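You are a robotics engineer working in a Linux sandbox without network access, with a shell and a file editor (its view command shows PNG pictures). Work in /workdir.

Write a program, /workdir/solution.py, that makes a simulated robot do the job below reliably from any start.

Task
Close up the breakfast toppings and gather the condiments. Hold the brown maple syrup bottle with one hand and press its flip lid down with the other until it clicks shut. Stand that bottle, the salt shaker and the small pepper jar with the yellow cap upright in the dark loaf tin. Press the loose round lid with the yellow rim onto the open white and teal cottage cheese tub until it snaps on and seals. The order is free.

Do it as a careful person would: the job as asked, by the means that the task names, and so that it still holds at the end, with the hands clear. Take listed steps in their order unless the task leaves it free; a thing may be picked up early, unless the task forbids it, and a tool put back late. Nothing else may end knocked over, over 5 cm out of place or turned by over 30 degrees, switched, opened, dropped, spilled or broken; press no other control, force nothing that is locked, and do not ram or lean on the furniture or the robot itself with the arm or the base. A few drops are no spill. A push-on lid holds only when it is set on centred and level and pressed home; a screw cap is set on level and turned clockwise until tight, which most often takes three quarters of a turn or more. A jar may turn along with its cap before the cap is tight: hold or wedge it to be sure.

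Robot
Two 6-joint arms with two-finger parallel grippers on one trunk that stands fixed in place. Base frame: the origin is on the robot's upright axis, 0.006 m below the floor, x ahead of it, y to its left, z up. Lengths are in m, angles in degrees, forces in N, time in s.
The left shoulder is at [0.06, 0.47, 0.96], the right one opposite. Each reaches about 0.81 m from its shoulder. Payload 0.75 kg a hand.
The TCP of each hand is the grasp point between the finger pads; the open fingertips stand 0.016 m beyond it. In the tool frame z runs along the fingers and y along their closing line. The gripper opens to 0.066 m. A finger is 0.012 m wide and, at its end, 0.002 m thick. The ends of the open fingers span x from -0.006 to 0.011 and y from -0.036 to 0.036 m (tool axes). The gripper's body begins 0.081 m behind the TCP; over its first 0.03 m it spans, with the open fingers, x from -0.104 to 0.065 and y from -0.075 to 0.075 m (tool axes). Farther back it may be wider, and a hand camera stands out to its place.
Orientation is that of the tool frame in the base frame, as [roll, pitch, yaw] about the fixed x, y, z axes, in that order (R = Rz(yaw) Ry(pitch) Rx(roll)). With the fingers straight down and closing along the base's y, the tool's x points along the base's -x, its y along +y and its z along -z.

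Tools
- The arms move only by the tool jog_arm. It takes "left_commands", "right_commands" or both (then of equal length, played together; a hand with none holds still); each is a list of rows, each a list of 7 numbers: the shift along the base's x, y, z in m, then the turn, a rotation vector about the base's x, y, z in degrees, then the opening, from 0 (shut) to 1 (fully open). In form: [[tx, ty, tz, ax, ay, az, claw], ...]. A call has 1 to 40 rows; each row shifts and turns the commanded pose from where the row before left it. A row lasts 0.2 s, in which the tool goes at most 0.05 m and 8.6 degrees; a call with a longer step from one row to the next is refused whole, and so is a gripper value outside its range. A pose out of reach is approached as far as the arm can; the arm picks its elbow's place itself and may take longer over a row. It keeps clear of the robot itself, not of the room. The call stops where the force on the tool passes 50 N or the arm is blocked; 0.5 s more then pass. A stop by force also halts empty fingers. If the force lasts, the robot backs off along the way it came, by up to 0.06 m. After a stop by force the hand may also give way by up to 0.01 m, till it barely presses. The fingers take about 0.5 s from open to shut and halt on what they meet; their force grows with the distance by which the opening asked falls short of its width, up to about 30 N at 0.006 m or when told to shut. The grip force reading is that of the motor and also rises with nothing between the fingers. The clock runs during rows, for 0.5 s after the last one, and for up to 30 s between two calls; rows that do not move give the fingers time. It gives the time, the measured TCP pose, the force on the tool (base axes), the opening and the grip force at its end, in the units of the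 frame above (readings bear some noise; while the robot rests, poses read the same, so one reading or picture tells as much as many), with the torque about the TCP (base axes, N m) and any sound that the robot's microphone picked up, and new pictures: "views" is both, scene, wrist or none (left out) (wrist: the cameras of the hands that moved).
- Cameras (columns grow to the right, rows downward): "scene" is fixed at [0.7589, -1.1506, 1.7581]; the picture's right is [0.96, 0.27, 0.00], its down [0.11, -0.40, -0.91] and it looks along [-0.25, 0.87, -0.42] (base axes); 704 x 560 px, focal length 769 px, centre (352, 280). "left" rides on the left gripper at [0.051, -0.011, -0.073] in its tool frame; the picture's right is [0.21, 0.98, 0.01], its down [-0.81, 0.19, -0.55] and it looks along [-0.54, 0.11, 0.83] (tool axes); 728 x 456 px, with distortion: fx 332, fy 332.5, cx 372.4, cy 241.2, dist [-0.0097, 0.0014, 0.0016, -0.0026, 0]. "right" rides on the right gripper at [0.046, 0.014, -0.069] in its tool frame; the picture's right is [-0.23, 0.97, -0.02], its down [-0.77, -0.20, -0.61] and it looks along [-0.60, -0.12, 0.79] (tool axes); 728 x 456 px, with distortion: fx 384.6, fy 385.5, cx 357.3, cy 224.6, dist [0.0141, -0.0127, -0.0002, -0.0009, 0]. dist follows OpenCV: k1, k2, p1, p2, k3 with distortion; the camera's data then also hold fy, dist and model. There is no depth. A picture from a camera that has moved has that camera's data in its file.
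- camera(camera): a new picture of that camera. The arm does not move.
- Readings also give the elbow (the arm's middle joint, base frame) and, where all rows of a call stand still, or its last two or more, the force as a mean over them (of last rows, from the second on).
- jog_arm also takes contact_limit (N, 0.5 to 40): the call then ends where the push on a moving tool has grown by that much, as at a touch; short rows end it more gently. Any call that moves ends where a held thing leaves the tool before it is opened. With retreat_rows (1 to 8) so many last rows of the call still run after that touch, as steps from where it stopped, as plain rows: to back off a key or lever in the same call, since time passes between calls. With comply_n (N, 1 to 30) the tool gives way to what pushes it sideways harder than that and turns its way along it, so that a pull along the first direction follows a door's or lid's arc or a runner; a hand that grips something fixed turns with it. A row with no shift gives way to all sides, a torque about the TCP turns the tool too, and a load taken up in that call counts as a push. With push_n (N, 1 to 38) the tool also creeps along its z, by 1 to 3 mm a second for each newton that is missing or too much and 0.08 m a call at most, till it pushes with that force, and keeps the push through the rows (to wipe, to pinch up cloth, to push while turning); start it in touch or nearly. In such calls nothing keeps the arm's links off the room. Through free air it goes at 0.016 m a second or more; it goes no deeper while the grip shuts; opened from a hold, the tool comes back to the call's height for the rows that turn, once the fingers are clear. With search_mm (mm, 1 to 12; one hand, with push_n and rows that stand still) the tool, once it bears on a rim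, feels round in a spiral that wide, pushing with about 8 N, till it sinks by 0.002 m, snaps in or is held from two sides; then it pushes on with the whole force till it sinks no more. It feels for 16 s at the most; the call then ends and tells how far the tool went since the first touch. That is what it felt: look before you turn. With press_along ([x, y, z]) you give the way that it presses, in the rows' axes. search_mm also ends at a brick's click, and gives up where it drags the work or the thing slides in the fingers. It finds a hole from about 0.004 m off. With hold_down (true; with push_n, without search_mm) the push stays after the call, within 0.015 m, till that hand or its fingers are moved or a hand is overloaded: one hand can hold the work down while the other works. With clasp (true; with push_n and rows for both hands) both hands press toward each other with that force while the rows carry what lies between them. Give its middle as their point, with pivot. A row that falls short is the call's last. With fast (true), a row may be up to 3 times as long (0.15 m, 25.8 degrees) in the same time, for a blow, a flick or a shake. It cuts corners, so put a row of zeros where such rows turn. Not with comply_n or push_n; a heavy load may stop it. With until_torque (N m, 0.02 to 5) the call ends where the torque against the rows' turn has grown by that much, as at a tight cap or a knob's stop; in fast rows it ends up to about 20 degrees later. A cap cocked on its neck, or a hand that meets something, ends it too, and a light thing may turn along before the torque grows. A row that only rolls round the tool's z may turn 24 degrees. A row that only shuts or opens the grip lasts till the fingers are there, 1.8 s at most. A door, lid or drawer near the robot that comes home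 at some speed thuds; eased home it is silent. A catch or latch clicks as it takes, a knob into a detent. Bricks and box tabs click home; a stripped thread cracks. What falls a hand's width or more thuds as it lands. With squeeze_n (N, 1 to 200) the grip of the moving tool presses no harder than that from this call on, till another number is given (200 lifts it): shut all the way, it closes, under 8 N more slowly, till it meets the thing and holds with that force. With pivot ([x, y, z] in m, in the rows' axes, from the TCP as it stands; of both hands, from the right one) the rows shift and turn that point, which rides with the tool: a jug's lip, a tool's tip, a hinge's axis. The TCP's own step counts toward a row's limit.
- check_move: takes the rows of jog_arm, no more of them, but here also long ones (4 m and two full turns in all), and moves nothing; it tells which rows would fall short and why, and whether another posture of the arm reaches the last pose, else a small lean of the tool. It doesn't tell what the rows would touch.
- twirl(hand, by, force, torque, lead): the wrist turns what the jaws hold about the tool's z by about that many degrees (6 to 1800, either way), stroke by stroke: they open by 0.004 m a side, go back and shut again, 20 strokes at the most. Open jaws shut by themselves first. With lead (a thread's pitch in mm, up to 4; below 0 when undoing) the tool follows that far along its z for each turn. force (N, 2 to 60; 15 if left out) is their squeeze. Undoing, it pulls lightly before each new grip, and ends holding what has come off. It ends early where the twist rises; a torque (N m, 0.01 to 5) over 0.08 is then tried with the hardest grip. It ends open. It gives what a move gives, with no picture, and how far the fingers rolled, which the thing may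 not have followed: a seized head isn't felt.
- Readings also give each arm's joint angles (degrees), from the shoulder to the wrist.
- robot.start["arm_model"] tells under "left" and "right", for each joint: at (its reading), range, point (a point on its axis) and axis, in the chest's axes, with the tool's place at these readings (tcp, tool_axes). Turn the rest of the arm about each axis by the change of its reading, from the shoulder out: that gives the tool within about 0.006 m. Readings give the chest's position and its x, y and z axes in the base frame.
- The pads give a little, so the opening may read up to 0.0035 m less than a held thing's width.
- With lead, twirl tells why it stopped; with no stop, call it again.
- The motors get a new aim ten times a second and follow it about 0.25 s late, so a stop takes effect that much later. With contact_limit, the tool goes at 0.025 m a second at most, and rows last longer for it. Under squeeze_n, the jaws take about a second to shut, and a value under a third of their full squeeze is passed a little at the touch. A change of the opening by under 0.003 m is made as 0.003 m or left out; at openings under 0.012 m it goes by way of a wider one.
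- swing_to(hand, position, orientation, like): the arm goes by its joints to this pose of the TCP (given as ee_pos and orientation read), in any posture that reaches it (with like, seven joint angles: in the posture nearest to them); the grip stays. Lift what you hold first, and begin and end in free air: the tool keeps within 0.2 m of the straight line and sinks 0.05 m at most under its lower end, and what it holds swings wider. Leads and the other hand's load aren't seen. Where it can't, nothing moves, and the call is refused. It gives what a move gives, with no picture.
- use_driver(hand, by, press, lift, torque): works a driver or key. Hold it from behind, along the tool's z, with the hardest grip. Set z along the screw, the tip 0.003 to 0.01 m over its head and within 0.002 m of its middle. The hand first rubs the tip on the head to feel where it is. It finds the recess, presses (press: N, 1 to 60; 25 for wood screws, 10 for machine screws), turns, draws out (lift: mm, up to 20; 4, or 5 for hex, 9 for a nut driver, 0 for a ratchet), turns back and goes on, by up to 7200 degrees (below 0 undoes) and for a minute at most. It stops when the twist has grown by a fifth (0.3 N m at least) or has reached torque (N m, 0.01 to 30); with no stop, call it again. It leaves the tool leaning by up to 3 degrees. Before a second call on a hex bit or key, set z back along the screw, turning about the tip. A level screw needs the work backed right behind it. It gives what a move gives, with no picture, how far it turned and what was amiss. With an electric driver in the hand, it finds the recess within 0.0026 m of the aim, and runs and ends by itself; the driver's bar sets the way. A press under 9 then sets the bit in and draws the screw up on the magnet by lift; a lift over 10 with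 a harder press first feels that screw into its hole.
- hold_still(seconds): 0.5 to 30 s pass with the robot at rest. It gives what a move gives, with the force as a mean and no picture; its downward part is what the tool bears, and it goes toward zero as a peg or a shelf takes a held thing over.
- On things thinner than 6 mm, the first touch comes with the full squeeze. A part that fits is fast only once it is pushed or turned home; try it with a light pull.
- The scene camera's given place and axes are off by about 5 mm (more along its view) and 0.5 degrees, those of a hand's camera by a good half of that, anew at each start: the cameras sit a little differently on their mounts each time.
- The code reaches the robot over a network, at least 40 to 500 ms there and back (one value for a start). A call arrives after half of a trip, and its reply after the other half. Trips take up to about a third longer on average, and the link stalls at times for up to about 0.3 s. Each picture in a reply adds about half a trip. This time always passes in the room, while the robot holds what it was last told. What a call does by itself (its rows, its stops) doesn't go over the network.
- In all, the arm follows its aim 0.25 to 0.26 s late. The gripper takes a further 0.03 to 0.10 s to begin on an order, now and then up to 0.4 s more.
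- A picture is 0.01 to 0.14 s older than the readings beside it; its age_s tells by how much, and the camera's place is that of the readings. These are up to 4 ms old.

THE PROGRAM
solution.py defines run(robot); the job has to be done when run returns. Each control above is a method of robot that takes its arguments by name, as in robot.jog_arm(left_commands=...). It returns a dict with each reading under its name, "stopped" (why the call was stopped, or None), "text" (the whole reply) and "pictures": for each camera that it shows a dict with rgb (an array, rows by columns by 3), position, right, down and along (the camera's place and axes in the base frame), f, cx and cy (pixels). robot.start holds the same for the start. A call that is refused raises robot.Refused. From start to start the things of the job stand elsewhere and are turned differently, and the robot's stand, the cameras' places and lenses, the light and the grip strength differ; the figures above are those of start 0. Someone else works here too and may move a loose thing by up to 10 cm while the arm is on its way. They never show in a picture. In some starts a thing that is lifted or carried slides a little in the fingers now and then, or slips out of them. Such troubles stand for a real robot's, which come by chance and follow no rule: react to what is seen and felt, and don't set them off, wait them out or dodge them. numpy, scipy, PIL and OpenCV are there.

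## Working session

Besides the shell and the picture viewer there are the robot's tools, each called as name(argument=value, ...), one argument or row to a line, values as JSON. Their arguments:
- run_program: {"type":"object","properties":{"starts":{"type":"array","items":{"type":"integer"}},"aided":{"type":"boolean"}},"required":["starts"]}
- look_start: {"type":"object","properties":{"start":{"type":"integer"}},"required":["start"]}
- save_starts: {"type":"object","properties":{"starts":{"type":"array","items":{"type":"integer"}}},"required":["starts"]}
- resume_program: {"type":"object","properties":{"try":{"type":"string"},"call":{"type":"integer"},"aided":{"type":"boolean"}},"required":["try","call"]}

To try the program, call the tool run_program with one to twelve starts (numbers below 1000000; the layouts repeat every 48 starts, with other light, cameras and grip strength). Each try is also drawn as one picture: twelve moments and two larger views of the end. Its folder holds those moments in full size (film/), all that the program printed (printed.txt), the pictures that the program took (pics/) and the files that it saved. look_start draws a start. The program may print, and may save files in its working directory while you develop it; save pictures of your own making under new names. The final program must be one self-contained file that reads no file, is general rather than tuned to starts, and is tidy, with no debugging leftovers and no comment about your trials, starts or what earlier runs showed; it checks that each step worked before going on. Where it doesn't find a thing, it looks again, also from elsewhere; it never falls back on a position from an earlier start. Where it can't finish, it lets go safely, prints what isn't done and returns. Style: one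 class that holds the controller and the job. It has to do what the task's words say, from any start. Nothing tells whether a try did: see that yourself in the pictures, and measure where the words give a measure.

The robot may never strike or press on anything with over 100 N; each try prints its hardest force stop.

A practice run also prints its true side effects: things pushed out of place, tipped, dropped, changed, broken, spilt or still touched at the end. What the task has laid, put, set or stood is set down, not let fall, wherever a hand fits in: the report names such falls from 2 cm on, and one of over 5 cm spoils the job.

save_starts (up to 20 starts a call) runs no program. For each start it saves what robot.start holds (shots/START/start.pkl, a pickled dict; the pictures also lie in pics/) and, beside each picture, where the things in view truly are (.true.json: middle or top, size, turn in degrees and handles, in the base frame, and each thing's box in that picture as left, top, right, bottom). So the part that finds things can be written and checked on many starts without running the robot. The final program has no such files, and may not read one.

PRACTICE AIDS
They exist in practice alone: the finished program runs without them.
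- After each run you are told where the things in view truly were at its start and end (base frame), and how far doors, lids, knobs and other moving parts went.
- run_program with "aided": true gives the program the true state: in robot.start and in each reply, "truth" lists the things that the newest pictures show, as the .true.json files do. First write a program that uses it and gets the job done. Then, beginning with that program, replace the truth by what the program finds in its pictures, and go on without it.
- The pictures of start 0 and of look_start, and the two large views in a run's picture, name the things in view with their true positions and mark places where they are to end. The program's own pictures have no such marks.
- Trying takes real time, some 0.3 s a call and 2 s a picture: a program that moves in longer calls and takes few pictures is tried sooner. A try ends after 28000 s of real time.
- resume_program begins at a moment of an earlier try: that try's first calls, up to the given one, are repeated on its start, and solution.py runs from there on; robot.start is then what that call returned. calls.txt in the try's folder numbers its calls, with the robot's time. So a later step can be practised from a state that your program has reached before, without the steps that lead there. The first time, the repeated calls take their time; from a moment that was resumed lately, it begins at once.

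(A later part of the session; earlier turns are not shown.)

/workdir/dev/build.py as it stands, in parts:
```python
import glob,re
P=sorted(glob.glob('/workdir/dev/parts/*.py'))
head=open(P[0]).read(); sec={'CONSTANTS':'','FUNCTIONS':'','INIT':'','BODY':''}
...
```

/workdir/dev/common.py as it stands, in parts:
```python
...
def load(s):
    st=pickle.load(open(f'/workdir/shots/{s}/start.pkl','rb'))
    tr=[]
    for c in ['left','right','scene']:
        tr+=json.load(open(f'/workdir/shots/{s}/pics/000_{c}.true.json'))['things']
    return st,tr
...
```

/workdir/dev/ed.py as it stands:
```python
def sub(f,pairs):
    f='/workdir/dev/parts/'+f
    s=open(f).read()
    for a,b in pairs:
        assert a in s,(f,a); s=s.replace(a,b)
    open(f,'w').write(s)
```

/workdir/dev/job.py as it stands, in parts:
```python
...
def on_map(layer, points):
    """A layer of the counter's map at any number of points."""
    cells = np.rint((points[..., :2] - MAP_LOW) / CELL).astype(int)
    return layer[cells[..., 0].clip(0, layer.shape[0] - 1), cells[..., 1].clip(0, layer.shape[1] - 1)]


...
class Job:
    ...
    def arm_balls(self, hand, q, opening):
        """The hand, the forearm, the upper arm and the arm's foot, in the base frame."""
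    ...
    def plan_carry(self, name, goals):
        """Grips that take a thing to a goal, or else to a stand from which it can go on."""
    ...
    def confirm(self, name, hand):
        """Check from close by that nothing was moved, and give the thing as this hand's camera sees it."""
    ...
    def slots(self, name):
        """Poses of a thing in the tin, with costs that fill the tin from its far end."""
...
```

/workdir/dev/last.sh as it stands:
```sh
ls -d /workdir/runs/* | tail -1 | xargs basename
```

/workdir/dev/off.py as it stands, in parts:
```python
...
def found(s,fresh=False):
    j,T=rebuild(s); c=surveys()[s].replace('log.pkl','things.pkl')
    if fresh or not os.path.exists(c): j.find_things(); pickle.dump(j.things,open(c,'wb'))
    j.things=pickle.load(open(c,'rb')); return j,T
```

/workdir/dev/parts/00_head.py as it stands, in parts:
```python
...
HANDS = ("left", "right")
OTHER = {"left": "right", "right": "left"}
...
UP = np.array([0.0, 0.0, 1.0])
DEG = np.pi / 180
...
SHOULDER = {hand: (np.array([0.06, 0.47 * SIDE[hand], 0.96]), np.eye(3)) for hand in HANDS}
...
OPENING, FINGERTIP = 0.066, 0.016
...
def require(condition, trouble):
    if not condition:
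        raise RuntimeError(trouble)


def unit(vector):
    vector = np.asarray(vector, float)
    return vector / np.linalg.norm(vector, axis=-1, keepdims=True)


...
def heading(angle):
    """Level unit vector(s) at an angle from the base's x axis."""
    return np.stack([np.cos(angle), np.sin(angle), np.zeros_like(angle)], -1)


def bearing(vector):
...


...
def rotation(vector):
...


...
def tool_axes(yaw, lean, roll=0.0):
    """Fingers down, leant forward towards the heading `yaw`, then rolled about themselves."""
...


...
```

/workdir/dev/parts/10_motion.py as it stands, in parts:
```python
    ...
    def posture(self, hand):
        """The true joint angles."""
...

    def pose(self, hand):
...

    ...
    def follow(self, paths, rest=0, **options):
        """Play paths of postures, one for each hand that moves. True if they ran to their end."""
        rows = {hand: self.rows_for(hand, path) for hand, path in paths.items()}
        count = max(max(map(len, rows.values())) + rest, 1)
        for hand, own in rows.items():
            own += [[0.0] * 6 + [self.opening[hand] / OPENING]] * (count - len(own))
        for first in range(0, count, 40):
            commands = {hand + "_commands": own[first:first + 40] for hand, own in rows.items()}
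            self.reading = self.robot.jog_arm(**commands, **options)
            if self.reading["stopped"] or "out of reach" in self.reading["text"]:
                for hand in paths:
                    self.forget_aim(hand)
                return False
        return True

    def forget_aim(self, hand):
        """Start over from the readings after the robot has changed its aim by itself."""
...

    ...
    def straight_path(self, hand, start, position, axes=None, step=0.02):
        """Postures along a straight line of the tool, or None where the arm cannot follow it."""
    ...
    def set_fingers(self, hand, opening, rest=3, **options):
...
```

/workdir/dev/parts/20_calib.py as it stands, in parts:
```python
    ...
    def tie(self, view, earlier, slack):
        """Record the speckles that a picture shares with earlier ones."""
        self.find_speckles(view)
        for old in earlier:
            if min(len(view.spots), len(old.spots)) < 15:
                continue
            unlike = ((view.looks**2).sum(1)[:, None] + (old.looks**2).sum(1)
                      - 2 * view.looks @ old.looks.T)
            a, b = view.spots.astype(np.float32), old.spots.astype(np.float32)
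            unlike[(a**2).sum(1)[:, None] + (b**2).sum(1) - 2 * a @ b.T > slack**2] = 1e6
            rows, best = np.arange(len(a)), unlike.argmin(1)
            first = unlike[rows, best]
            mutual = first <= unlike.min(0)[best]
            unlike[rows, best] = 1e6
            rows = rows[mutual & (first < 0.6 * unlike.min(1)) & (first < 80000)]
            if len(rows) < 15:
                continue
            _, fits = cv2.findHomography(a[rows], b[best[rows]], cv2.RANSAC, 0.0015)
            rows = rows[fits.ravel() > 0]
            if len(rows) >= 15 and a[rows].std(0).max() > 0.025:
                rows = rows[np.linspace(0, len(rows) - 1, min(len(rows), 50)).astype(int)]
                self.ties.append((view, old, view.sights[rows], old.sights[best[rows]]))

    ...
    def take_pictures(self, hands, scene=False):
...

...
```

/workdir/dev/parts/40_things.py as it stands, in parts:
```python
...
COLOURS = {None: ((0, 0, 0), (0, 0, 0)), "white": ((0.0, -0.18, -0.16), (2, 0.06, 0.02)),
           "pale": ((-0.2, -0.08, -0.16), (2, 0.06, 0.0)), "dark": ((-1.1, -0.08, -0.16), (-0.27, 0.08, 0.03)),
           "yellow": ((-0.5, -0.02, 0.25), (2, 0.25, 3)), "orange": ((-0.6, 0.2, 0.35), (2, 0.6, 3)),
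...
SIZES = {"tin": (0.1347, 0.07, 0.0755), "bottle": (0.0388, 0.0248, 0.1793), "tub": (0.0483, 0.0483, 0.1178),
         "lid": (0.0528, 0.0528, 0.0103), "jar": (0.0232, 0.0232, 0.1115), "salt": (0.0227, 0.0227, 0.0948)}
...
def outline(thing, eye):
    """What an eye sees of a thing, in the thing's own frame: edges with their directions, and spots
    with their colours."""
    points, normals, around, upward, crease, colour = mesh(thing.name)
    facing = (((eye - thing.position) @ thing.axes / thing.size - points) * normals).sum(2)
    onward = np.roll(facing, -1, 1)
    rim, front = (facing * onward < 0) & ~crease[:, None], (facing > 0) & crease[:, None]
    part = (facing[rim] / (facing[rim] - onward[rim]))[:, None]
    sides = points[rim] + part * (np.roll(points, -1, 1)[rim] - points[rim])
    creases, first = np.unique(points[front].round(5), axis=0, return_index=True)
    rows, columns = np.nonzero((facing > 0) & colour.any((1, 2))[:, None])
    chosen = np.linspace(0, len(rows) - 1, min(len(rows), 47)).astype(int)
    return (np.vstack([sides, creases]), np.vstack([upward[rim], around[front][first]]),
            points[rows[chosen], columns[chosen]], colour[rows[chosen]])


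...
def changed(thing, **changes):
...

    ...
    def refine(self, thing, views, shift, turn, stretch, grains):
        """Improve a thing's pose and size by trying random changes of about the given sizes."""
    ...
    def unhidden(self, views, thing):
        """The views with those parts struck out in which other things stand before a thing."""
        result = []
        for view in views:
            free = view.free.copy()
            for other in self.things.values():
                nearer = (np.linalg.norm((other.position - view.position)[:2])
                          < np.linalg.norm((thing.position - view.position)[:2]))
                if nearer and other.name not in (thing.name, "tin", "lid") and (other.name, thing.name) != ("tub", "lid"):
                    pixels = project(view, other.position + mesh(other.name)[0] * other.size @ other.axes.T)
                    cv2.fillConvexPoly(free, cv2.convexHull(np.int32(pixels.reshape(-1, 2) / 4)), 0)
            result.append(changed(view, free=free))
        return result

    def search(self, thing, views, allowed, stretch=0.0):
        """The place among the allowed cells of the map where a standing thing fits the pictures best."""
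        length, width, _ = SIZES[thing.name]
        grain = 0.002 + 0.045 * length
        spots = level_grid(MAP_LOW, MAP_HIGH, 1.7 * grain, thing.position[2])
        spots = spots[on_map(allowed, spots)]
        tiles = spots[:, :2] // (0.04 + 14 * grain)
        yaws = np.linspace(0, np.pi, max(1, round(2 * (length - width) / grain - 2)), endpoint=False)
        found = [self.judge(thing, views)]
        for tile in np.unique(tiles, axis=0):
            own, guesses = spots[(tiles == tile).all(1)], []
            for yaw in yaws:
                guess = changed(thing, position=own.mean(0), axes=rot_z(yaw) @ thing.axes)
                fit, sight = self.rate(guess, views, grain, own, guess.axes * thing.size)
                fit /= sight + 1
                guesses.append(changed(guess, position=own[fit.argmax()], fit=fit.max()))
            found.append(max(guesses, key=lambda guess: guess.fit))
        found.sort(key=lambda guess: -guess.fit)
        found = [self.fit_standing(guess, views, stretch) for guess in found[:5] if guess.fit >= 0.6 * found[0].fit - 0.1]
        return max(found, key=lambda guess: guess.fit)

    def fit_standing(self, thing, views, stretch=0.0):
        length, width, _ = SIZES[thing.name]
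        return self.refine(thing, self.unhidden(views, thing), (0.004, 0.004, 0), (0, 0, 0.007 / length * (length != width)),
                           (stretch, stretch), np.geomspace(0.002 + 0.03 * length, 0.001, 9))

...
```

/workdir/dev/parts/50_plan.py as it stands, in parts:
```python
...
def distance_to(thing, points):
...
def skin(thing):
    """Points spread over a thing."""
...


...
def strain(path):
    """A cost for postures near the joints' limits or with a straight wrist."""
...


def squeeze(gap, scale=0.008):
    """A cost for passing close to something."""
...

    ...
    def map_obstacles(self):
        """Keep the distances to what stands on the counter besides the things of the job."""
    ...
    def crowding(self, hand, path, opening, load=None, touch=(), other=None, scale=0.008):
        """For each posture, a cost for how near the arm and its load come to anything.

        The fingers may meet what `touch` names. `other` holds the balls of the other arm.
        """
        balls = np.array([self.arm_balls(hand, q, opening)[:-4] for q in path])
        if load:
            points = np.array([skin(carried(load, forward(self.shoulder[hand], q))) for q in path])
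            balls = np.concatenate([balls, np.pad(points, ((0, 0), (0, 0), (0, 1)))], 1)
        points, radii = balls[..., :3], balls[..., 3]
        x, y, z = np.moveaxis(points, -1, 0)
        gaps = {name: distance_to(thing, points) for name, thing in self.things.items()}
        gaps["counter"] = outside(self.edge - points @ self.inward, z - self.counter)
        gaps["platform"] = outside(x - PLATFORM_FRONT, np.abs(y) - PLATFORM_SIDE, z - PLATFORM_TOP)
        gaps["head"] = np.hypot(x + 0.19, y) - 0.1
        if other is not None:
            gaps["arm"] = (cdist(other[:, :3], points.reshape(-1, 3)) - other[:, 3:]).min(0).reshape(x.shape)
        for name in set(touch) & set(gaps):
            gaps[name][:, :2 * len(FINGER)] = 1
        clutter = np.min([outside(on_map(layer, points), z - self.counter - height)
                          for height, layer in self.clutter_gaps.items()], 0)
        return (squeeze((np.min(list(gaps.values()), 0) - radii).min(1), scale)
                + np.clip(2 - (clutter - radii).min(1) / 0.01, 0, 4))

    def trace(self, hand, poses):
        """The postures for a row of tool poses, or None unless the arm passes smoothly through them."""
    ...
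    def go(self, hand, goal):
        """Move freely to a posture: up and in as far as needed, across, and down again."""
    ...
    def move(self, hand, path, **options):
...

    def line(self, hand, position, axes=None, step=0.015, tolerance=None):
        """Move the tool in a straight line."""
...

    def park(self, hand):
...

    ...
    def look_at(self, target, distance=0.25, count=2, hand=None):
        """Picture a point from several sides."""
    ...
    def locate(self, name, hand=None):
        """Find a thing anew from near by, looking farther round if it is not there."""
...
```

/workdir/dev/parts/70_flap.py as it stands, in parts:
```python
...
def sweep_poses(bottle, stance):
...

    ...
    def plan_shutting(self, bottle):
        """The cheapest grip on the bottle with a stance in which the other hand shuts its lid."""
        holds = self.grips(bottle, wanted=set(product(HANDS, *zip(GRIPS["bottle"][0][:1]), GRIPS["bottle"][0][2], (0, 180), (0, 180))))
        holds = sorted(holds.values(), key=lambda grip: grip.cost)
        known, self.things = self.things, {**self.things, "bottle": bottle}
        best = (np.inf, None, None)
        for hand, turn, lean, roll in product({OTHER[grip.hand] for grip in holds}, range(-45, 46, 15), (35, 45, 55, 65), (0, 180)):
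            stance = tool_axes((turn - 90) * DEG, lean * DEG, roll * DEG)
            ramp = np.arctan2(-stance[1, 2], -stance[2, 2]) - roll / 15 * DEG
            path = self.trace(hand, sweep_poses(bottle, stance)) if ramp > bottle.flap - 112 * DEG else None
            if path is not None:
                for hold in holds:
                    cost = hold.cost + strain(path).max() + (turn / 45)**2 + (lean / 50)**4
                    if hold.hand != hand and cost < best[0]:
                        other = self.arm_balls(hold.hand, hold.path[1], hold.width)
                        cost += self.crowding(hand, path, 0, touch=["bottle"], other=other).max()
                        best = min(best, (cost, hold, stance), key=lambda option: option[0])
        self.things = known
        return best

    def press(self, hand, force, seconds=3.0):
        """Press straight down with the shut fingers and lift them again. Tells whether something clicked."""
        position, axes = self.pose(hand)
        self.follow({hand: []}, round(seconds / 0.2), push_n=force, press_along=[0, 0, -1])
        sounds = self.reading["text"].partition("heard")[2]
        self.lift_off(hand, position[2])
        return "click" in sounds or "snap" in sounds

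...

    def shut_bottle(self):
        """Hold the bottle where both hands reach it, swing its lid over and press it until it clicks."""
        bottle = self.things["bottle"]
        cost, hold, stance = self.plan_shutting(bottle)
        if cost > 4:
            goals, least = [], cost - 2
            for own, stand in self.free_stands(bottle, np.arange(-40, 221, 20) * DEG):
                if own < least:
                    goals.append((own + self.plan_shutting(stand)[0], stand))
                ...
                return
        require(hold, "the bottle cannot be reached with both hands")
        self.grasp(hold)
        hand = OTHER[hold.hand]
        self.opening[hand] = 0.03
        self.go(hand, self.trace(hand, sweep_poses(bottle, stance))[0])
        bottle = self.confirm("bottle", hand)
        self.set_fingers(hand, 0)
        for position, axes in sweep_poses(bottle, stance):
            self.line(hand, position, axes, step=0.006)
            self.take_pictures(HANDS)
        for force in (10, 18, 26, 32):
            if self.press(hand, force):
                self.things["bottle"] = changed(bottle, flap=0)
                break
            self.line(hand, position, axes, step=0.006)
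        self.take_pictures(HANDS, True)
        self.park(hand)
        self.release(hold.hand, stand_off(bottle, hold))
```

```bash
cd /workdir/runs; cat $(sh ../dev/last.sh)/dev.txt | cut -c1-200
```

```text
  #1 61.1 _run_module_as_main/_run_code/go l27 [0.5162, 0.3011, 0.8439] F[-10.0, 8.0, 3.5] w0.0 18.6  
  #2 63.0 _run_module_as_main/_run_code/line l5 [0.5379, 0.3282, 0.8247] F[-11.8, 5.6, 4.9] w0.0 18.8  
  #3 64.5 _run_code/line/settle l3 [0.5404, 0.3312, 0.826] F[-11.7, 5.6, 4.9] w0.0 19.3  
  #4 66.1 _run_code/line/settle l3 [0.5407, 0.3314, 0.8262] F[-7.8, 5.1, 3.6] w0.0 18.6  
  #5 67.7 _run_code/line/settle l3 [0.5412, 0.3315, 0.8274] F[-0.4, 1.4, 3.7] w0.0 18.7  
  #6 69.2 _run_module_as_main/_run_code/line l3 [0.5407, 0.3319, 0.8231] F[-16.5, 9.0, 11.9] w0.0 19.2  
lag [-0.6  2.6 -2.6 -1.9  1.   0.8] tau [ 2.01 -3.14  3.57 -0.72  2.68  0.07] tauF [ 2.42 -2.98  3.72 -0.81  3.22  0.  ]
  #7 70.9 _run_module_as_main/_run_code l4 [0.5407, 0.3318, 0.8229] F[1.1, -0.4, 14.7] w0.0 19.2  
lag [-0.6  3.4 -1.5 -2.2  0.4  0.8] tau [ 0.34 -7.38 -3.93  1.29  1.44  0.06] tauF [ 0.25 -7.54 -4.09  1.31  1.29  0.  ]
  #8 72.6 _run_module_as_main/_run_code l4 [0.5408, 0.3316, 0.8227] F[-2.5, 5.9, 23.4] w0.0 18.8  
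lag [-0.6  4.4 -1.2 -2.7 -0.1  0.9] tau [  1.61 -10.36  -4.73   1.75   2.21   0.11] tauF [  1.95 -10.32  -4.69   1.66   2.62   0.  ]
  #9 74.4 _run_module_as_main/_run_code l4 [0.5409, 0.3315, 0.8223] F[1.9, -0.7, 30.9] w0.0 19.0  
lag [-0.6  5.4 -0.9 -3.2 -0.6  1.1] tau [  0.66 -14.85  -8.67   2.6    2.65  -0.05] tauF [  0.27 -15.15  -8.96   2.82   2.24   0.  ]
  #10 76.1 _run_module_as_main/_run_code l4 [0.5413, 0.3315, 0.822] F[-7.1, 4.1, 39.2] w0.0 18.9  
lag [-0.7  6.3 -0.6 -3.5 -1.   0.7] tau [  1.37 -17.68  -8.05   2.92   4.28   0.23] tauF [  1.2  -17.98  -8.34   2.75   3.76   0.  ]
  #11 77.6 _run_module_as_main/_run_code/lift_off l3 [0.5355, 0.3319, 0.8237] F[20.6, -2.8, 8.6] w0.0 18.8  
  #12 79.2 _run_module_as_main/_run_code/lift_off l3 [0.5213, 0.3345, 0.8247] F[13.9, -5.9, -5.5] w0.0 18.7  
  #13 80.7 _run_module_as_main/_run_code/lift_off l3 [0.5154, 0.3369, 0.8467] F[-1.4, 3.4, -8.3] w0.0 18.8  
  #14 85.2 _run_module_as_main/_run_code/go l18 [0.5942, 0.2917, 0.858] F[2.8, -2.6, 5.8] w0.0 18.8  
  #15 87.0 _run_module_as_main/_run_code/line l4 [0.5945, 0.2966, 0.8324] F[4.2, -0.5, 5.8] w0.0 19.1  
  #16 88.5 _run_module_as_main/_run_code/line l3 [0.5951, 0.2964, 0.8271] F[-18.7, 6.4, 7.4] w0.0 18.8  
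lag [-0.6  1.9  0.2  6.8 -1.5 -5.7] tau [ 0.34 -1.66  4.22  0.02  2.39 -0.08] tauF [ 0.26 -1.19  4.68  0.1   2.86 -0.  ]
  #17 90.3 _run_module_as_main/_run_code l4 [0.5956, 0.2962, 0.8269] F[2.6, -0.1, 14.8] w0.0 18.5  
lag [-0.6  2.9  1.5  6.6 -0.8 -5.6] tau [ 0.49 -7.89 -5.06 -0.09 -1.42 -0.07] tauF [ 0.46 -8.27 -5.44 -0.02 -1.79  0.  ]
  #18 92.0 _run_module_as_main/_run_code l4 [0.5956, 0.2959, 0.8267] F[11.1, -3.4, 19.8] w0.0 18.9  
lag [-0.4  4.   1.9  5.2  0.3 -4. ] tau [  0.51 -13.26 -11.79  -0.23  -4.42  -0.16] tauF [  0.4  -13.62 -12.15  -0.07  -4.78  -0.  ]
  #19 93.8 _run_module_as_main/_run_code l4 [0.5953, 0.2963, 0.8267] F[9.6, -3.3, 26.9] w0.0 19.2  
lag [-0.4  5.2  2.3  5.2  1.1 -3.9] tau [  0.01 -15.99 -12.76  -0.31  -4.64  -0.13] tauF [ -0.05 -16.16 -12.93  -0.15  -4.81  -0.  ]
  #20 95.5 _run_module_as_main/_run_code l4 [0.5953, 0.2963, 0.8265] F[15.9, -5.4, 30.7] w0.0 19.0  
lag [-0.4  6.2  2.7  5.3  1.9 -4. ] tau [ -0.09 -18.78 -15.51  -0.41  -5.61  -0.18] tauF [ -0.17 -19.21 -15.95  -0.2   -6.04  -0.  ]
  #21 97.2 _run_module_as_main/_run_code l4 [0.5953, 0.2962, 0.8264] F[22.9, -7.3, 34.8] w0.0 19.0  
lag [-0.4  7.3  3.   5.2  2.7 -3.9] tau [ -0.24 -22.41 -19.41  -0.44  -7.45  -0.16] tauF [ -0.32 -22.51 -19.51  -0.25  -7.55  -0.  ]
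  #22 98.8 _run_module_as_main/_run_code/lift_off l3 [0.5818, 0.301, 0.8262] F[26.0, -8.3, 18.3] w0.0 19.4  
  #23 100.3 _run_module_as_main/_run_code/lift_off l3 [0.5642, 0.3065, 0.8259] F[13.7, -4.3, 7.0] w0.0 19.3  
  #24 101.8 _run_module_as_main/_run_code/lift_off l3 [0.5486, 0.3119, 0.8259] F[13.8, -3.8, -7.2] w0.0 19.3  
  #25 103.4 _run_module_as_main/_run_code/lift_off l3 [0.5452, 0.3127, 0.8511] F[-3.0, 1.1, -9.2] w0.0 18.8  
```

```bash
cd /workdir/dev; cat > parts/80_lid.py <<'E'
#CONSTANTS

# The lid is too wide for the fingers. It is slid over the counter's edge by OVERHANG and pinched there,
# with the lower finger BITE deep under it.
OVERHANG, BITE = 0.024, 0.018
#FUNCTIONS

def lower_tip_step(tip, axes, opening):
    """The tool's position, axes and opening that put the lower fingertip at a point."""
    return tip - FINGERTIP * axes[:, 2] + opening / 2 * np.sign(axes[2, 1]) * axes[:, 1], axes, opening


def tilt_step(lid, far_edge, yaw, lean, roll, tilt, slack, bite=BITE):
    """The step that has the lid's near edge between the fingers while it is tilted about its far edge."""
    radius, _, height = lid.size[0] * np.array(SIZES["lid"])
    axes, slant = tool_axes(yaw, lean * DEG, roll), (90 - lean - tilt) * DEG
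    edge = far_edge + 2 * radius * (np.sin(tilt * DEG) * UP - np.cos(tilt * DEG) * heading(yaw))
    return lower_tip_step(edge + bite * axes[:, 2], axes, min((height + bite * np.sin(slant)) / np.cos(slant) + slack, OPENING))


def pinch_steps(lid, yaw, lean, roll):
    """Steps that reach under the lid's overhanging edge, tilt it up and pinch it."""
    far_edge = lid.position + lid.size[0] * SIZES["lid"][0] * heading(yaw)
    position, axes, opening = tilt_step(lid, far_edge - 0.005 * heading(yaw), yaw, lean, roll, 0, 0.012)
    steps = [(position - back * axes[:, 2], axes, opening) for back in (0.06, 0.03, 0)]
    return steps + [tilt_step(lid, far_edge, yaw, min(lean + tilt / 2, 45), roll, tilt, -0.002)
                    for tilt in (0, 10, 20, 30, 40, 45)]


def laying_steps(lid, tub, yaw, roll, bite=BITE, aside=0.0):
    """Steps that hook the lid over the tub's far rim, lower it and draw the finger out from under it."""
    radius, ahead = lid.size[0] * SIZES["lid"][0], heading(yaw)
    top = tub.position + tub.size[2] * SIZES["tub"][2] * UP - aside * tool_axes(yaw, 0, roll)[:, 0]
    far_edge = top + (radius + 0.004) * ahead - 0.005 * UP
    steps = [tilt_step(lid, far_edge + shift, yaw, 70, roll, tilt, slack, bite) for shift, tilt, slack in (
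        (0.04 * UP, 30, 0), (0, 30, 0), (-0.003 * ahead, 24, 0.002), (-0.003 * ahead, 16, 0.004), (-0.002 * ahead, 10, 0.008))]
    return steps + [lower_tip_step(top + (inset - radius) * ahead + rise * UP, tool_axes(yaw, lean * DEG, roll), 0.09 - lean / 1000)
                    for lean, inset, rise in ((64, 0.012, 0.005), (60, 0.003, 0.004), (52, -0.002, 0.003),
                                              (42, -0.006, 0.002), (38, -0.02, 0.002))]

#BODY

    # ---------------------------------------------------------------- the tub's lid

    def steps_cost(self, hand, steps, touch, scale=0.008):
        path = self.trace(hand, (step[:2] for step in steps))
        if path is None:
            return np.inf
        return strain(path).max() + self.crowding(hand, path, [step[2] for step in steps], touch=touch, scale=scale).max()

    def take_steps(self, hand, steps, tolerance=None):
        for position, axes, self.opening[hand] in steps:
            self.line(hand, position, axes, 0.008, tolerance)

    def plan_touch(self, tips, touch, hands=HANDS):
        """The cheapest hand, with its steps, that leads the tips of its shut fingers through some points."""
        best = (np.inf, None, None)
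        for hand, lean, turn, roll in product(hands, range(0, 61, 10), (-30, 0, 30), (-90, 0, 90)):
            axes = tool_axes(bearing(tips[0] - SHOULDER[hand][0]) + turn * DEG, lean * DEG, roll * DEG)
            steps = [(tip - FINGERTIP * axes[:, 2], axes, 0.0) for tip in tips]
            cost = (lean / 35)**2 + abs(turn) / 200 + abs(roll) / 600
            if cost < best[0]:
                best = min(best, (cost + self.steps_cost(hand, steps, touch), hand, steps), key=first)
        return best

    def hover(self, name, tips):
        """Bring shut fingers over the first of some points on a thing. Gives the hand and its steps."""
        thing = self.things[name]
        _, hand, steps = self.plan_touch([tips[0] + 0.05 * UP, *tips], [name, "counter", "tub"])
        require(hand, f"the {name} is out of reach")
        self.park(OTHER[hand])
        self.opening[hand] = OPENING
        self.go(hand, self.trace(hand, [steps[0][:2]])[0])
        shift = self.confirm(name, hand).position - thing.position
        self.set_fingers(hand, 0)
        return hand, [(position + shift, axes, opening) for position, axes, opening in steps[1:]]

    def plan_laying(self, lid, hand, roll, *hold):
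        options = []
        for yaw in np.arange(-120, 121, 10) * DEG:
            steps = laying_steps(lid, self.things["tub"], yaw, roll, *hold)
            options.append((self.steps_cost(hand, steps, ["tub"]), steps))
        return min(options, key=first)

    def plan_pinch(self):
        """Where at the edge, by which hand and how the lid is best pinched."""
        lid, tub = self.things.pop("lid"), self.things["tub"]
        overhang = self.edge + lid.size[0] * SIZES["lid"][0] - lid.position @ self.inward
        spots = [(0, lid)] if OVERHANG - 0.005 < overhang < OVERHANG + 0.012 else []
        for aside in np.arange(-0.21, 0.22, 0.03):
            slide = (overhang - OVERHANG) * self.inward + aside * np.cross(UP, self.inward)
            way = [changed(lid, position=lid.position + part * slide) for part in np.linspace(0.15, 1, 8)]
            cost = max(squeeze(min(distance_to(other, skin(stop)).min() for other in self.things.values()))
                       + 3 * (on_map(self.clutter_gaps[0.04], skin(stop)) < 0).any() for stop in way)
            spots.append((2 + 6 * abs(aside) + cost, way[-1]))
        best = (np.inf, None, None, None)
        for hand, roll in product(HANDS, (-90 * DEG, 90 * DEG)):
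            laying = self.plan_laying(lid, hand, roll)[0]
            for (cost, spot), turn, lean in product(spots, (0, -15, 15), (45, 38, 31, 25)):
                cost += laying + abs(turn) / 30 + ((45 - lean) / 12)**2
                if cost < best[0]:
                    stance = (bearing(self.inward) + turn * DEG, lean, roll)
                    cost += self.steps_cost(hand, pinch_steps(spot, *stance), ["counter"])
                    best = min(best, (cost, hand, spot, stance), key=first)
        self.things["lid"] = lid
        return best

    def slide_lid(self, goal):
        """Draw the lid over the counter with a fingertip on its middle."""
        lid = self.things["lid"]
        hand, steps = self.hover("lid", [lid.position + 0.02 * UP, lid.position + 0.002 * UP, goal + 0.002 * UP])
        self.take_steps(hand, steps[:1], 0.002)
        path = self.straight_path(hand, self.posture(hand), *steps[1][:2], 0.006)
        for position in (steps[2][0], steps[2][0], steps[2][0], steps[2][0] + 0.04 * UP):
            path = path and path + (self.straight_path(hand, path[-1], position, step=0.008) or [])
        self.move(hand, path)
        self.things["lid"] = changed(lid, position=goal)
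        self.locate("lid", hand)

    def lay_lid(self):
        """Slide the lid to the edge, or pinch it there and lay it on the tub."""
        cost, hand, spot, stance = self.plan_pinch()
        require(cost < 20, "there is no room to pinch the lid")
        if spot is not self.things["lid"]:
            self.slide_lid(spot.position)
            return
        self.park(OTHER[hand])
        self.opening[hand] = OPENING
        self.go(hand, self.trace(hand, [pinch_steps(spot, *stance)[0][:2]])[0])
        lid = self.confirm("lid", hand)
        steps = pinch_steps(lid, *stance)
        self.take_steps(hand, steps[1:3], 0.0015)
        self.take_steps(hand, steps[3:])
        require(self.set_fingers(hand, 0) > 0.002, "the fingers missed the lid")
        del self.things["lid"]
        upper = np.sign(self.pose(hand)[1][2, 1])
        axes = rotation([-upper * 80 * DEG, 0, 0])
        self.load[hand] = changed(lid, axes=axes, position=np.array([0, -0.012 * upper, lid.size[0] * SIZES["lid"][0] - 0.009]))
        self.line(hand, self.pose(hand)[0] + 0.05 * UP)
        self.take_pictures([hand], True)
        _, steps = self.plan_laying(lid, hand, stance[2])
        self.go(hand, self.trace(hand, [steps[0][:2]])[0])
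        tub = self.things["tub"]
        shift = self.confirm("tub", hand).position - tub.position
        steps = [(position + shift, axes, opening) for position, axes, opening in steps]
        self.take_steps(hand, [(*steps[1][:2], 0.0)], 0.001)
        self.load[hand] = None
        self.things["lid"] = changed(lid, position=tub.position + (tub.size[2] * SIZES["tub"][2] - 0.005) * UP)
        for step in steps[2:]:
            self.take_pictures([hand])
            self.take_steps(hand, [step], 0.0015)
        self.inspect_lid(hand)

    def inspect_lid(self, hand):
        """Measure how the lid lies on the tub."""
        lid = self.things["lid"]
        views = [view for view in self.look_at(lid.position, 0.2, 3, hand) if view.camera == hand]
        self.things["lid"] = self.refine(lid, views, (0.006, 0.006, 0.003), (0.08, 0.08, 0), (0, 0), np.geomspace(0.004, 0.0007, 16))
        self.things["tub"] = self.fit_standing(self.things["tub"], views)

    def seal_tub(self):
        """Nudge the lid until it has dropped over the rim, or press it home if it has."""
        lid, tub = self.things["lid"], self.things["tub"]
        if np.linalg.norm(lid.axes[:2, 2]) > 2.5 * DEG:
            low_side = heading(bearing(lid.axes[:, 2]))
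            edge = lid.position + lid.size[0] * SIZES["lid"][0] * (low_side - UP * np.linalg.norm(lid.axes[:2, 2]))
            way = max((lid.position - tub.position) @ low_side, 0.003) + 0.002
            hand, steps = self.hover("lid", [edge + 0.015 * low_side - 0.002 * UP, edge + (0.003 - way) * low_side - 0.002 * UP])
            self.take_steps(hand, steps + steps[:1], 0.0015)
            self.inspect_lid(hand)
            return
        hand, steps = self.hover("lid", [lid.position + 0.016 * UP, lid.position + 0.007 * UP])
        self.take_steps(hand, steps[:1], 0.0015)
        self.take_steps(hand, steps[1:])
        self.sealed = self.press(hand)
        self.inspect_lid(hand)
#INIT
        self.sealed = False
E
python - <<'E'
from ed import sub
import re,glob
sub('00_head.py',[("def unit(","def first(option):\n    return option[0]\n\n\ndef unit(")])
for f in glob.glob('parts/*.py'):
    s=open(f).read().replace('key=lambda option: option[0]','key=first'); open(f,'w').write(s)
sub('10_motion.py',[("for first in range(0, count, 40)","for done in range(0, count, 40)"),("own[first:first + 40]","own[done:done + 40]")])
sub('20_calib.py',[("first = unlike","least = unlike"),("mutual = first","mutual = least"),("(first < 0.6","(least < 0.6"),("(first < 8","(least < 8")])
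sub('40_things.py',[("creases, first =","creases, once ="),("[front][first]","[front][once]"),
('"pale": ((-0.2, -0.08, -0.16), (2, 0.06, 0.0)), ',''),('"pale"','None'),
("def fit_standing(self, thing, views, stretch=0.0):","def fit_standing(self, thing, views, stretch=0.0, turn=False):"),
("(0, 0, 0.007 / length * (length != width))","(0, 0, 0.007 / length * (turn and length != width))"),
("self.fit_standing(guess, views, stretch)","self.fit_standing(guess, views, stretch, True)"),
("""                if nearer and other.name not in (thing.name, "tin", "lid") and (other.name, thing.name) != ("tub", "lid"):""",
"""                if (other.position[2] > thing.position[2] + 0.08 or nearer and other.name not in (thing.name, "tin", "lid")
                        and thing.position[2] < other.position[2] + 0.08):""")])
sub('50_plan.py',[("self.arm_balls(hand, q, opening)[:-4] for q in path]","self.arm_balls(hand, q, width)[:-4] for q, width in zip(path, np.broadcast_to(opening, len(path)))]")])
f='parts/70_flap.py'; s=open(f).read()
a=s.index('    def press('); b=s.index('    def shut_bottle')
s=s[:a]+'''    def press(self, hand):
        """Press down ever harder until something clicks, then ease off. Tells whether it did."""
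        clicked = False
        for force in (12, 22, 30, 35, 12, 1):
            if force < 15 or not clicked:
                self.follow({hand: []}, 18, push_n=force, press_along=[0, 0, -1])
                clicked |= any(word in self.reading["text"].partition("heard")[2] for word in ("click", "snap"))
        self.forget_aim(hand)
        self.line(hand, self.pose(hand)[0] + 0.035 * UP)
        return clicked

'''+s[b:]
a=s.index('        for position, axes in sweep_poses(bottle, stance):\n            self.line'); b=s.index('        self.park(hand)')
s=s[:a]+'''        for position, axes in sweep_poses(bottle, stance)[1:]:
            self.line(hand, position, axes, step=0.006)
        if self.press(hand):
            self.things["bottle"] = changed(bottle, flap=0)
        self.take_pictures(HANDS, True)
'''+s[b:]
open(f,'w').write(s)
E
python build.py
cat > pl.py <<'E'
from off import *
cv2.setNumThreads(1)
for s in map(int,sys.argv[1:]):
    j,T=found(s); j.map_obstacles(); o=[f'{s}']
    for n in ('salt','jar','bottle'):
        j.things[n].flap=0; j.things[n]=j.plan_carry(n,j.slots(n))[2].thing
    t=time.time(); c,h,spot,st=j.plan_pinch(); tub=j.things['tub']; top=tub.position+.12*tub.size[2]*UP
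    pr=j.plan_touch([top+.05*UP,top],['tub'])
    print(s,round(c,1),h,h and (spot.position-j.things['lid'].position).round(3),h and (round(st[0]/DEG),st[1],round(st[2]/DEG)),'lay',h and round(j.plan_laying(spot,h,st[2])[0],1),'press',round(pr[0],1),pr[1],round(np.arccos(-pr[2][0][1][2,2])/DEG),round(time.time()-t),flush=True)
E
sed -i 's/for item in r.get(.pictures.,{}).items(): j.add_view(\*item)/j.views+=[j.make_view(*item) for item in r.get("pictures",{}).items()]/' off.py
export OMP_NUM_THREADS=1 OPENBLAS_NUM_THREADS=1; (python pl.py 0 3 6 9 12 13 > /tmp/a.txt 2>&1 & python pl.py 22 30 33 36 37 46 > /tmp/b.txt 2>&1; wait); cat /tmp/a.txt /tmp/b.txt
```

```text
0 2.0 left [-0.074  0.005  0.   ] (-4, 45, 90) lay 0.0 press 0.4 left 20 0
3 2.1 right [-0.041  0.003  0.   ] (-4, 45, -90) lay 0.0 press 0.4 right 20 0
6 2.1 right [-0.105  0.004  0.   ] (-2, 45, -90) lay 0.1 press 1.4 right 40 0
9 3.8 right [0.067 0.215 0.   ] (-38, 45, -90) lay 0.1 press 0.2 right 10 0
12 19.4 right [-0.095  0.059  0.   ] (0, 25, -90) lay 0.0 press 0.0 right 0 0
13 97.1 right [-0.067 -0.211  0.   ] (-14, 25, -90) lay 0.0 press 0.0 right 0 1
22 66.9 left [-0.088  0.21   0.   ] (0, 25, 90) lay 0.0 press 0.2 right 10 1
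30 4.6 right [0.064 0.216 0.   ] (-53, 45, -90) lay 0.0 press 0.4 right 20 0
33 2.5 left [-0.065 -0.032  0.   ] (2, 45, 90) lay 0.0 press 0.9 left 30 0
36 6.5 right [-0.054  0.053  0.   ] (-44, 45, 90) lay 0.0 press 0.2 right 10 0
37 15.2 right [-0.053 -0.153  0.   ] (-12, 25, -90) lay 0.0 press 0.4 right 20 0
46 6.7 right [-0.017  0.     0.   ] (-1, 31, -90) lay 0.0 press 0.0 right 0 1
```

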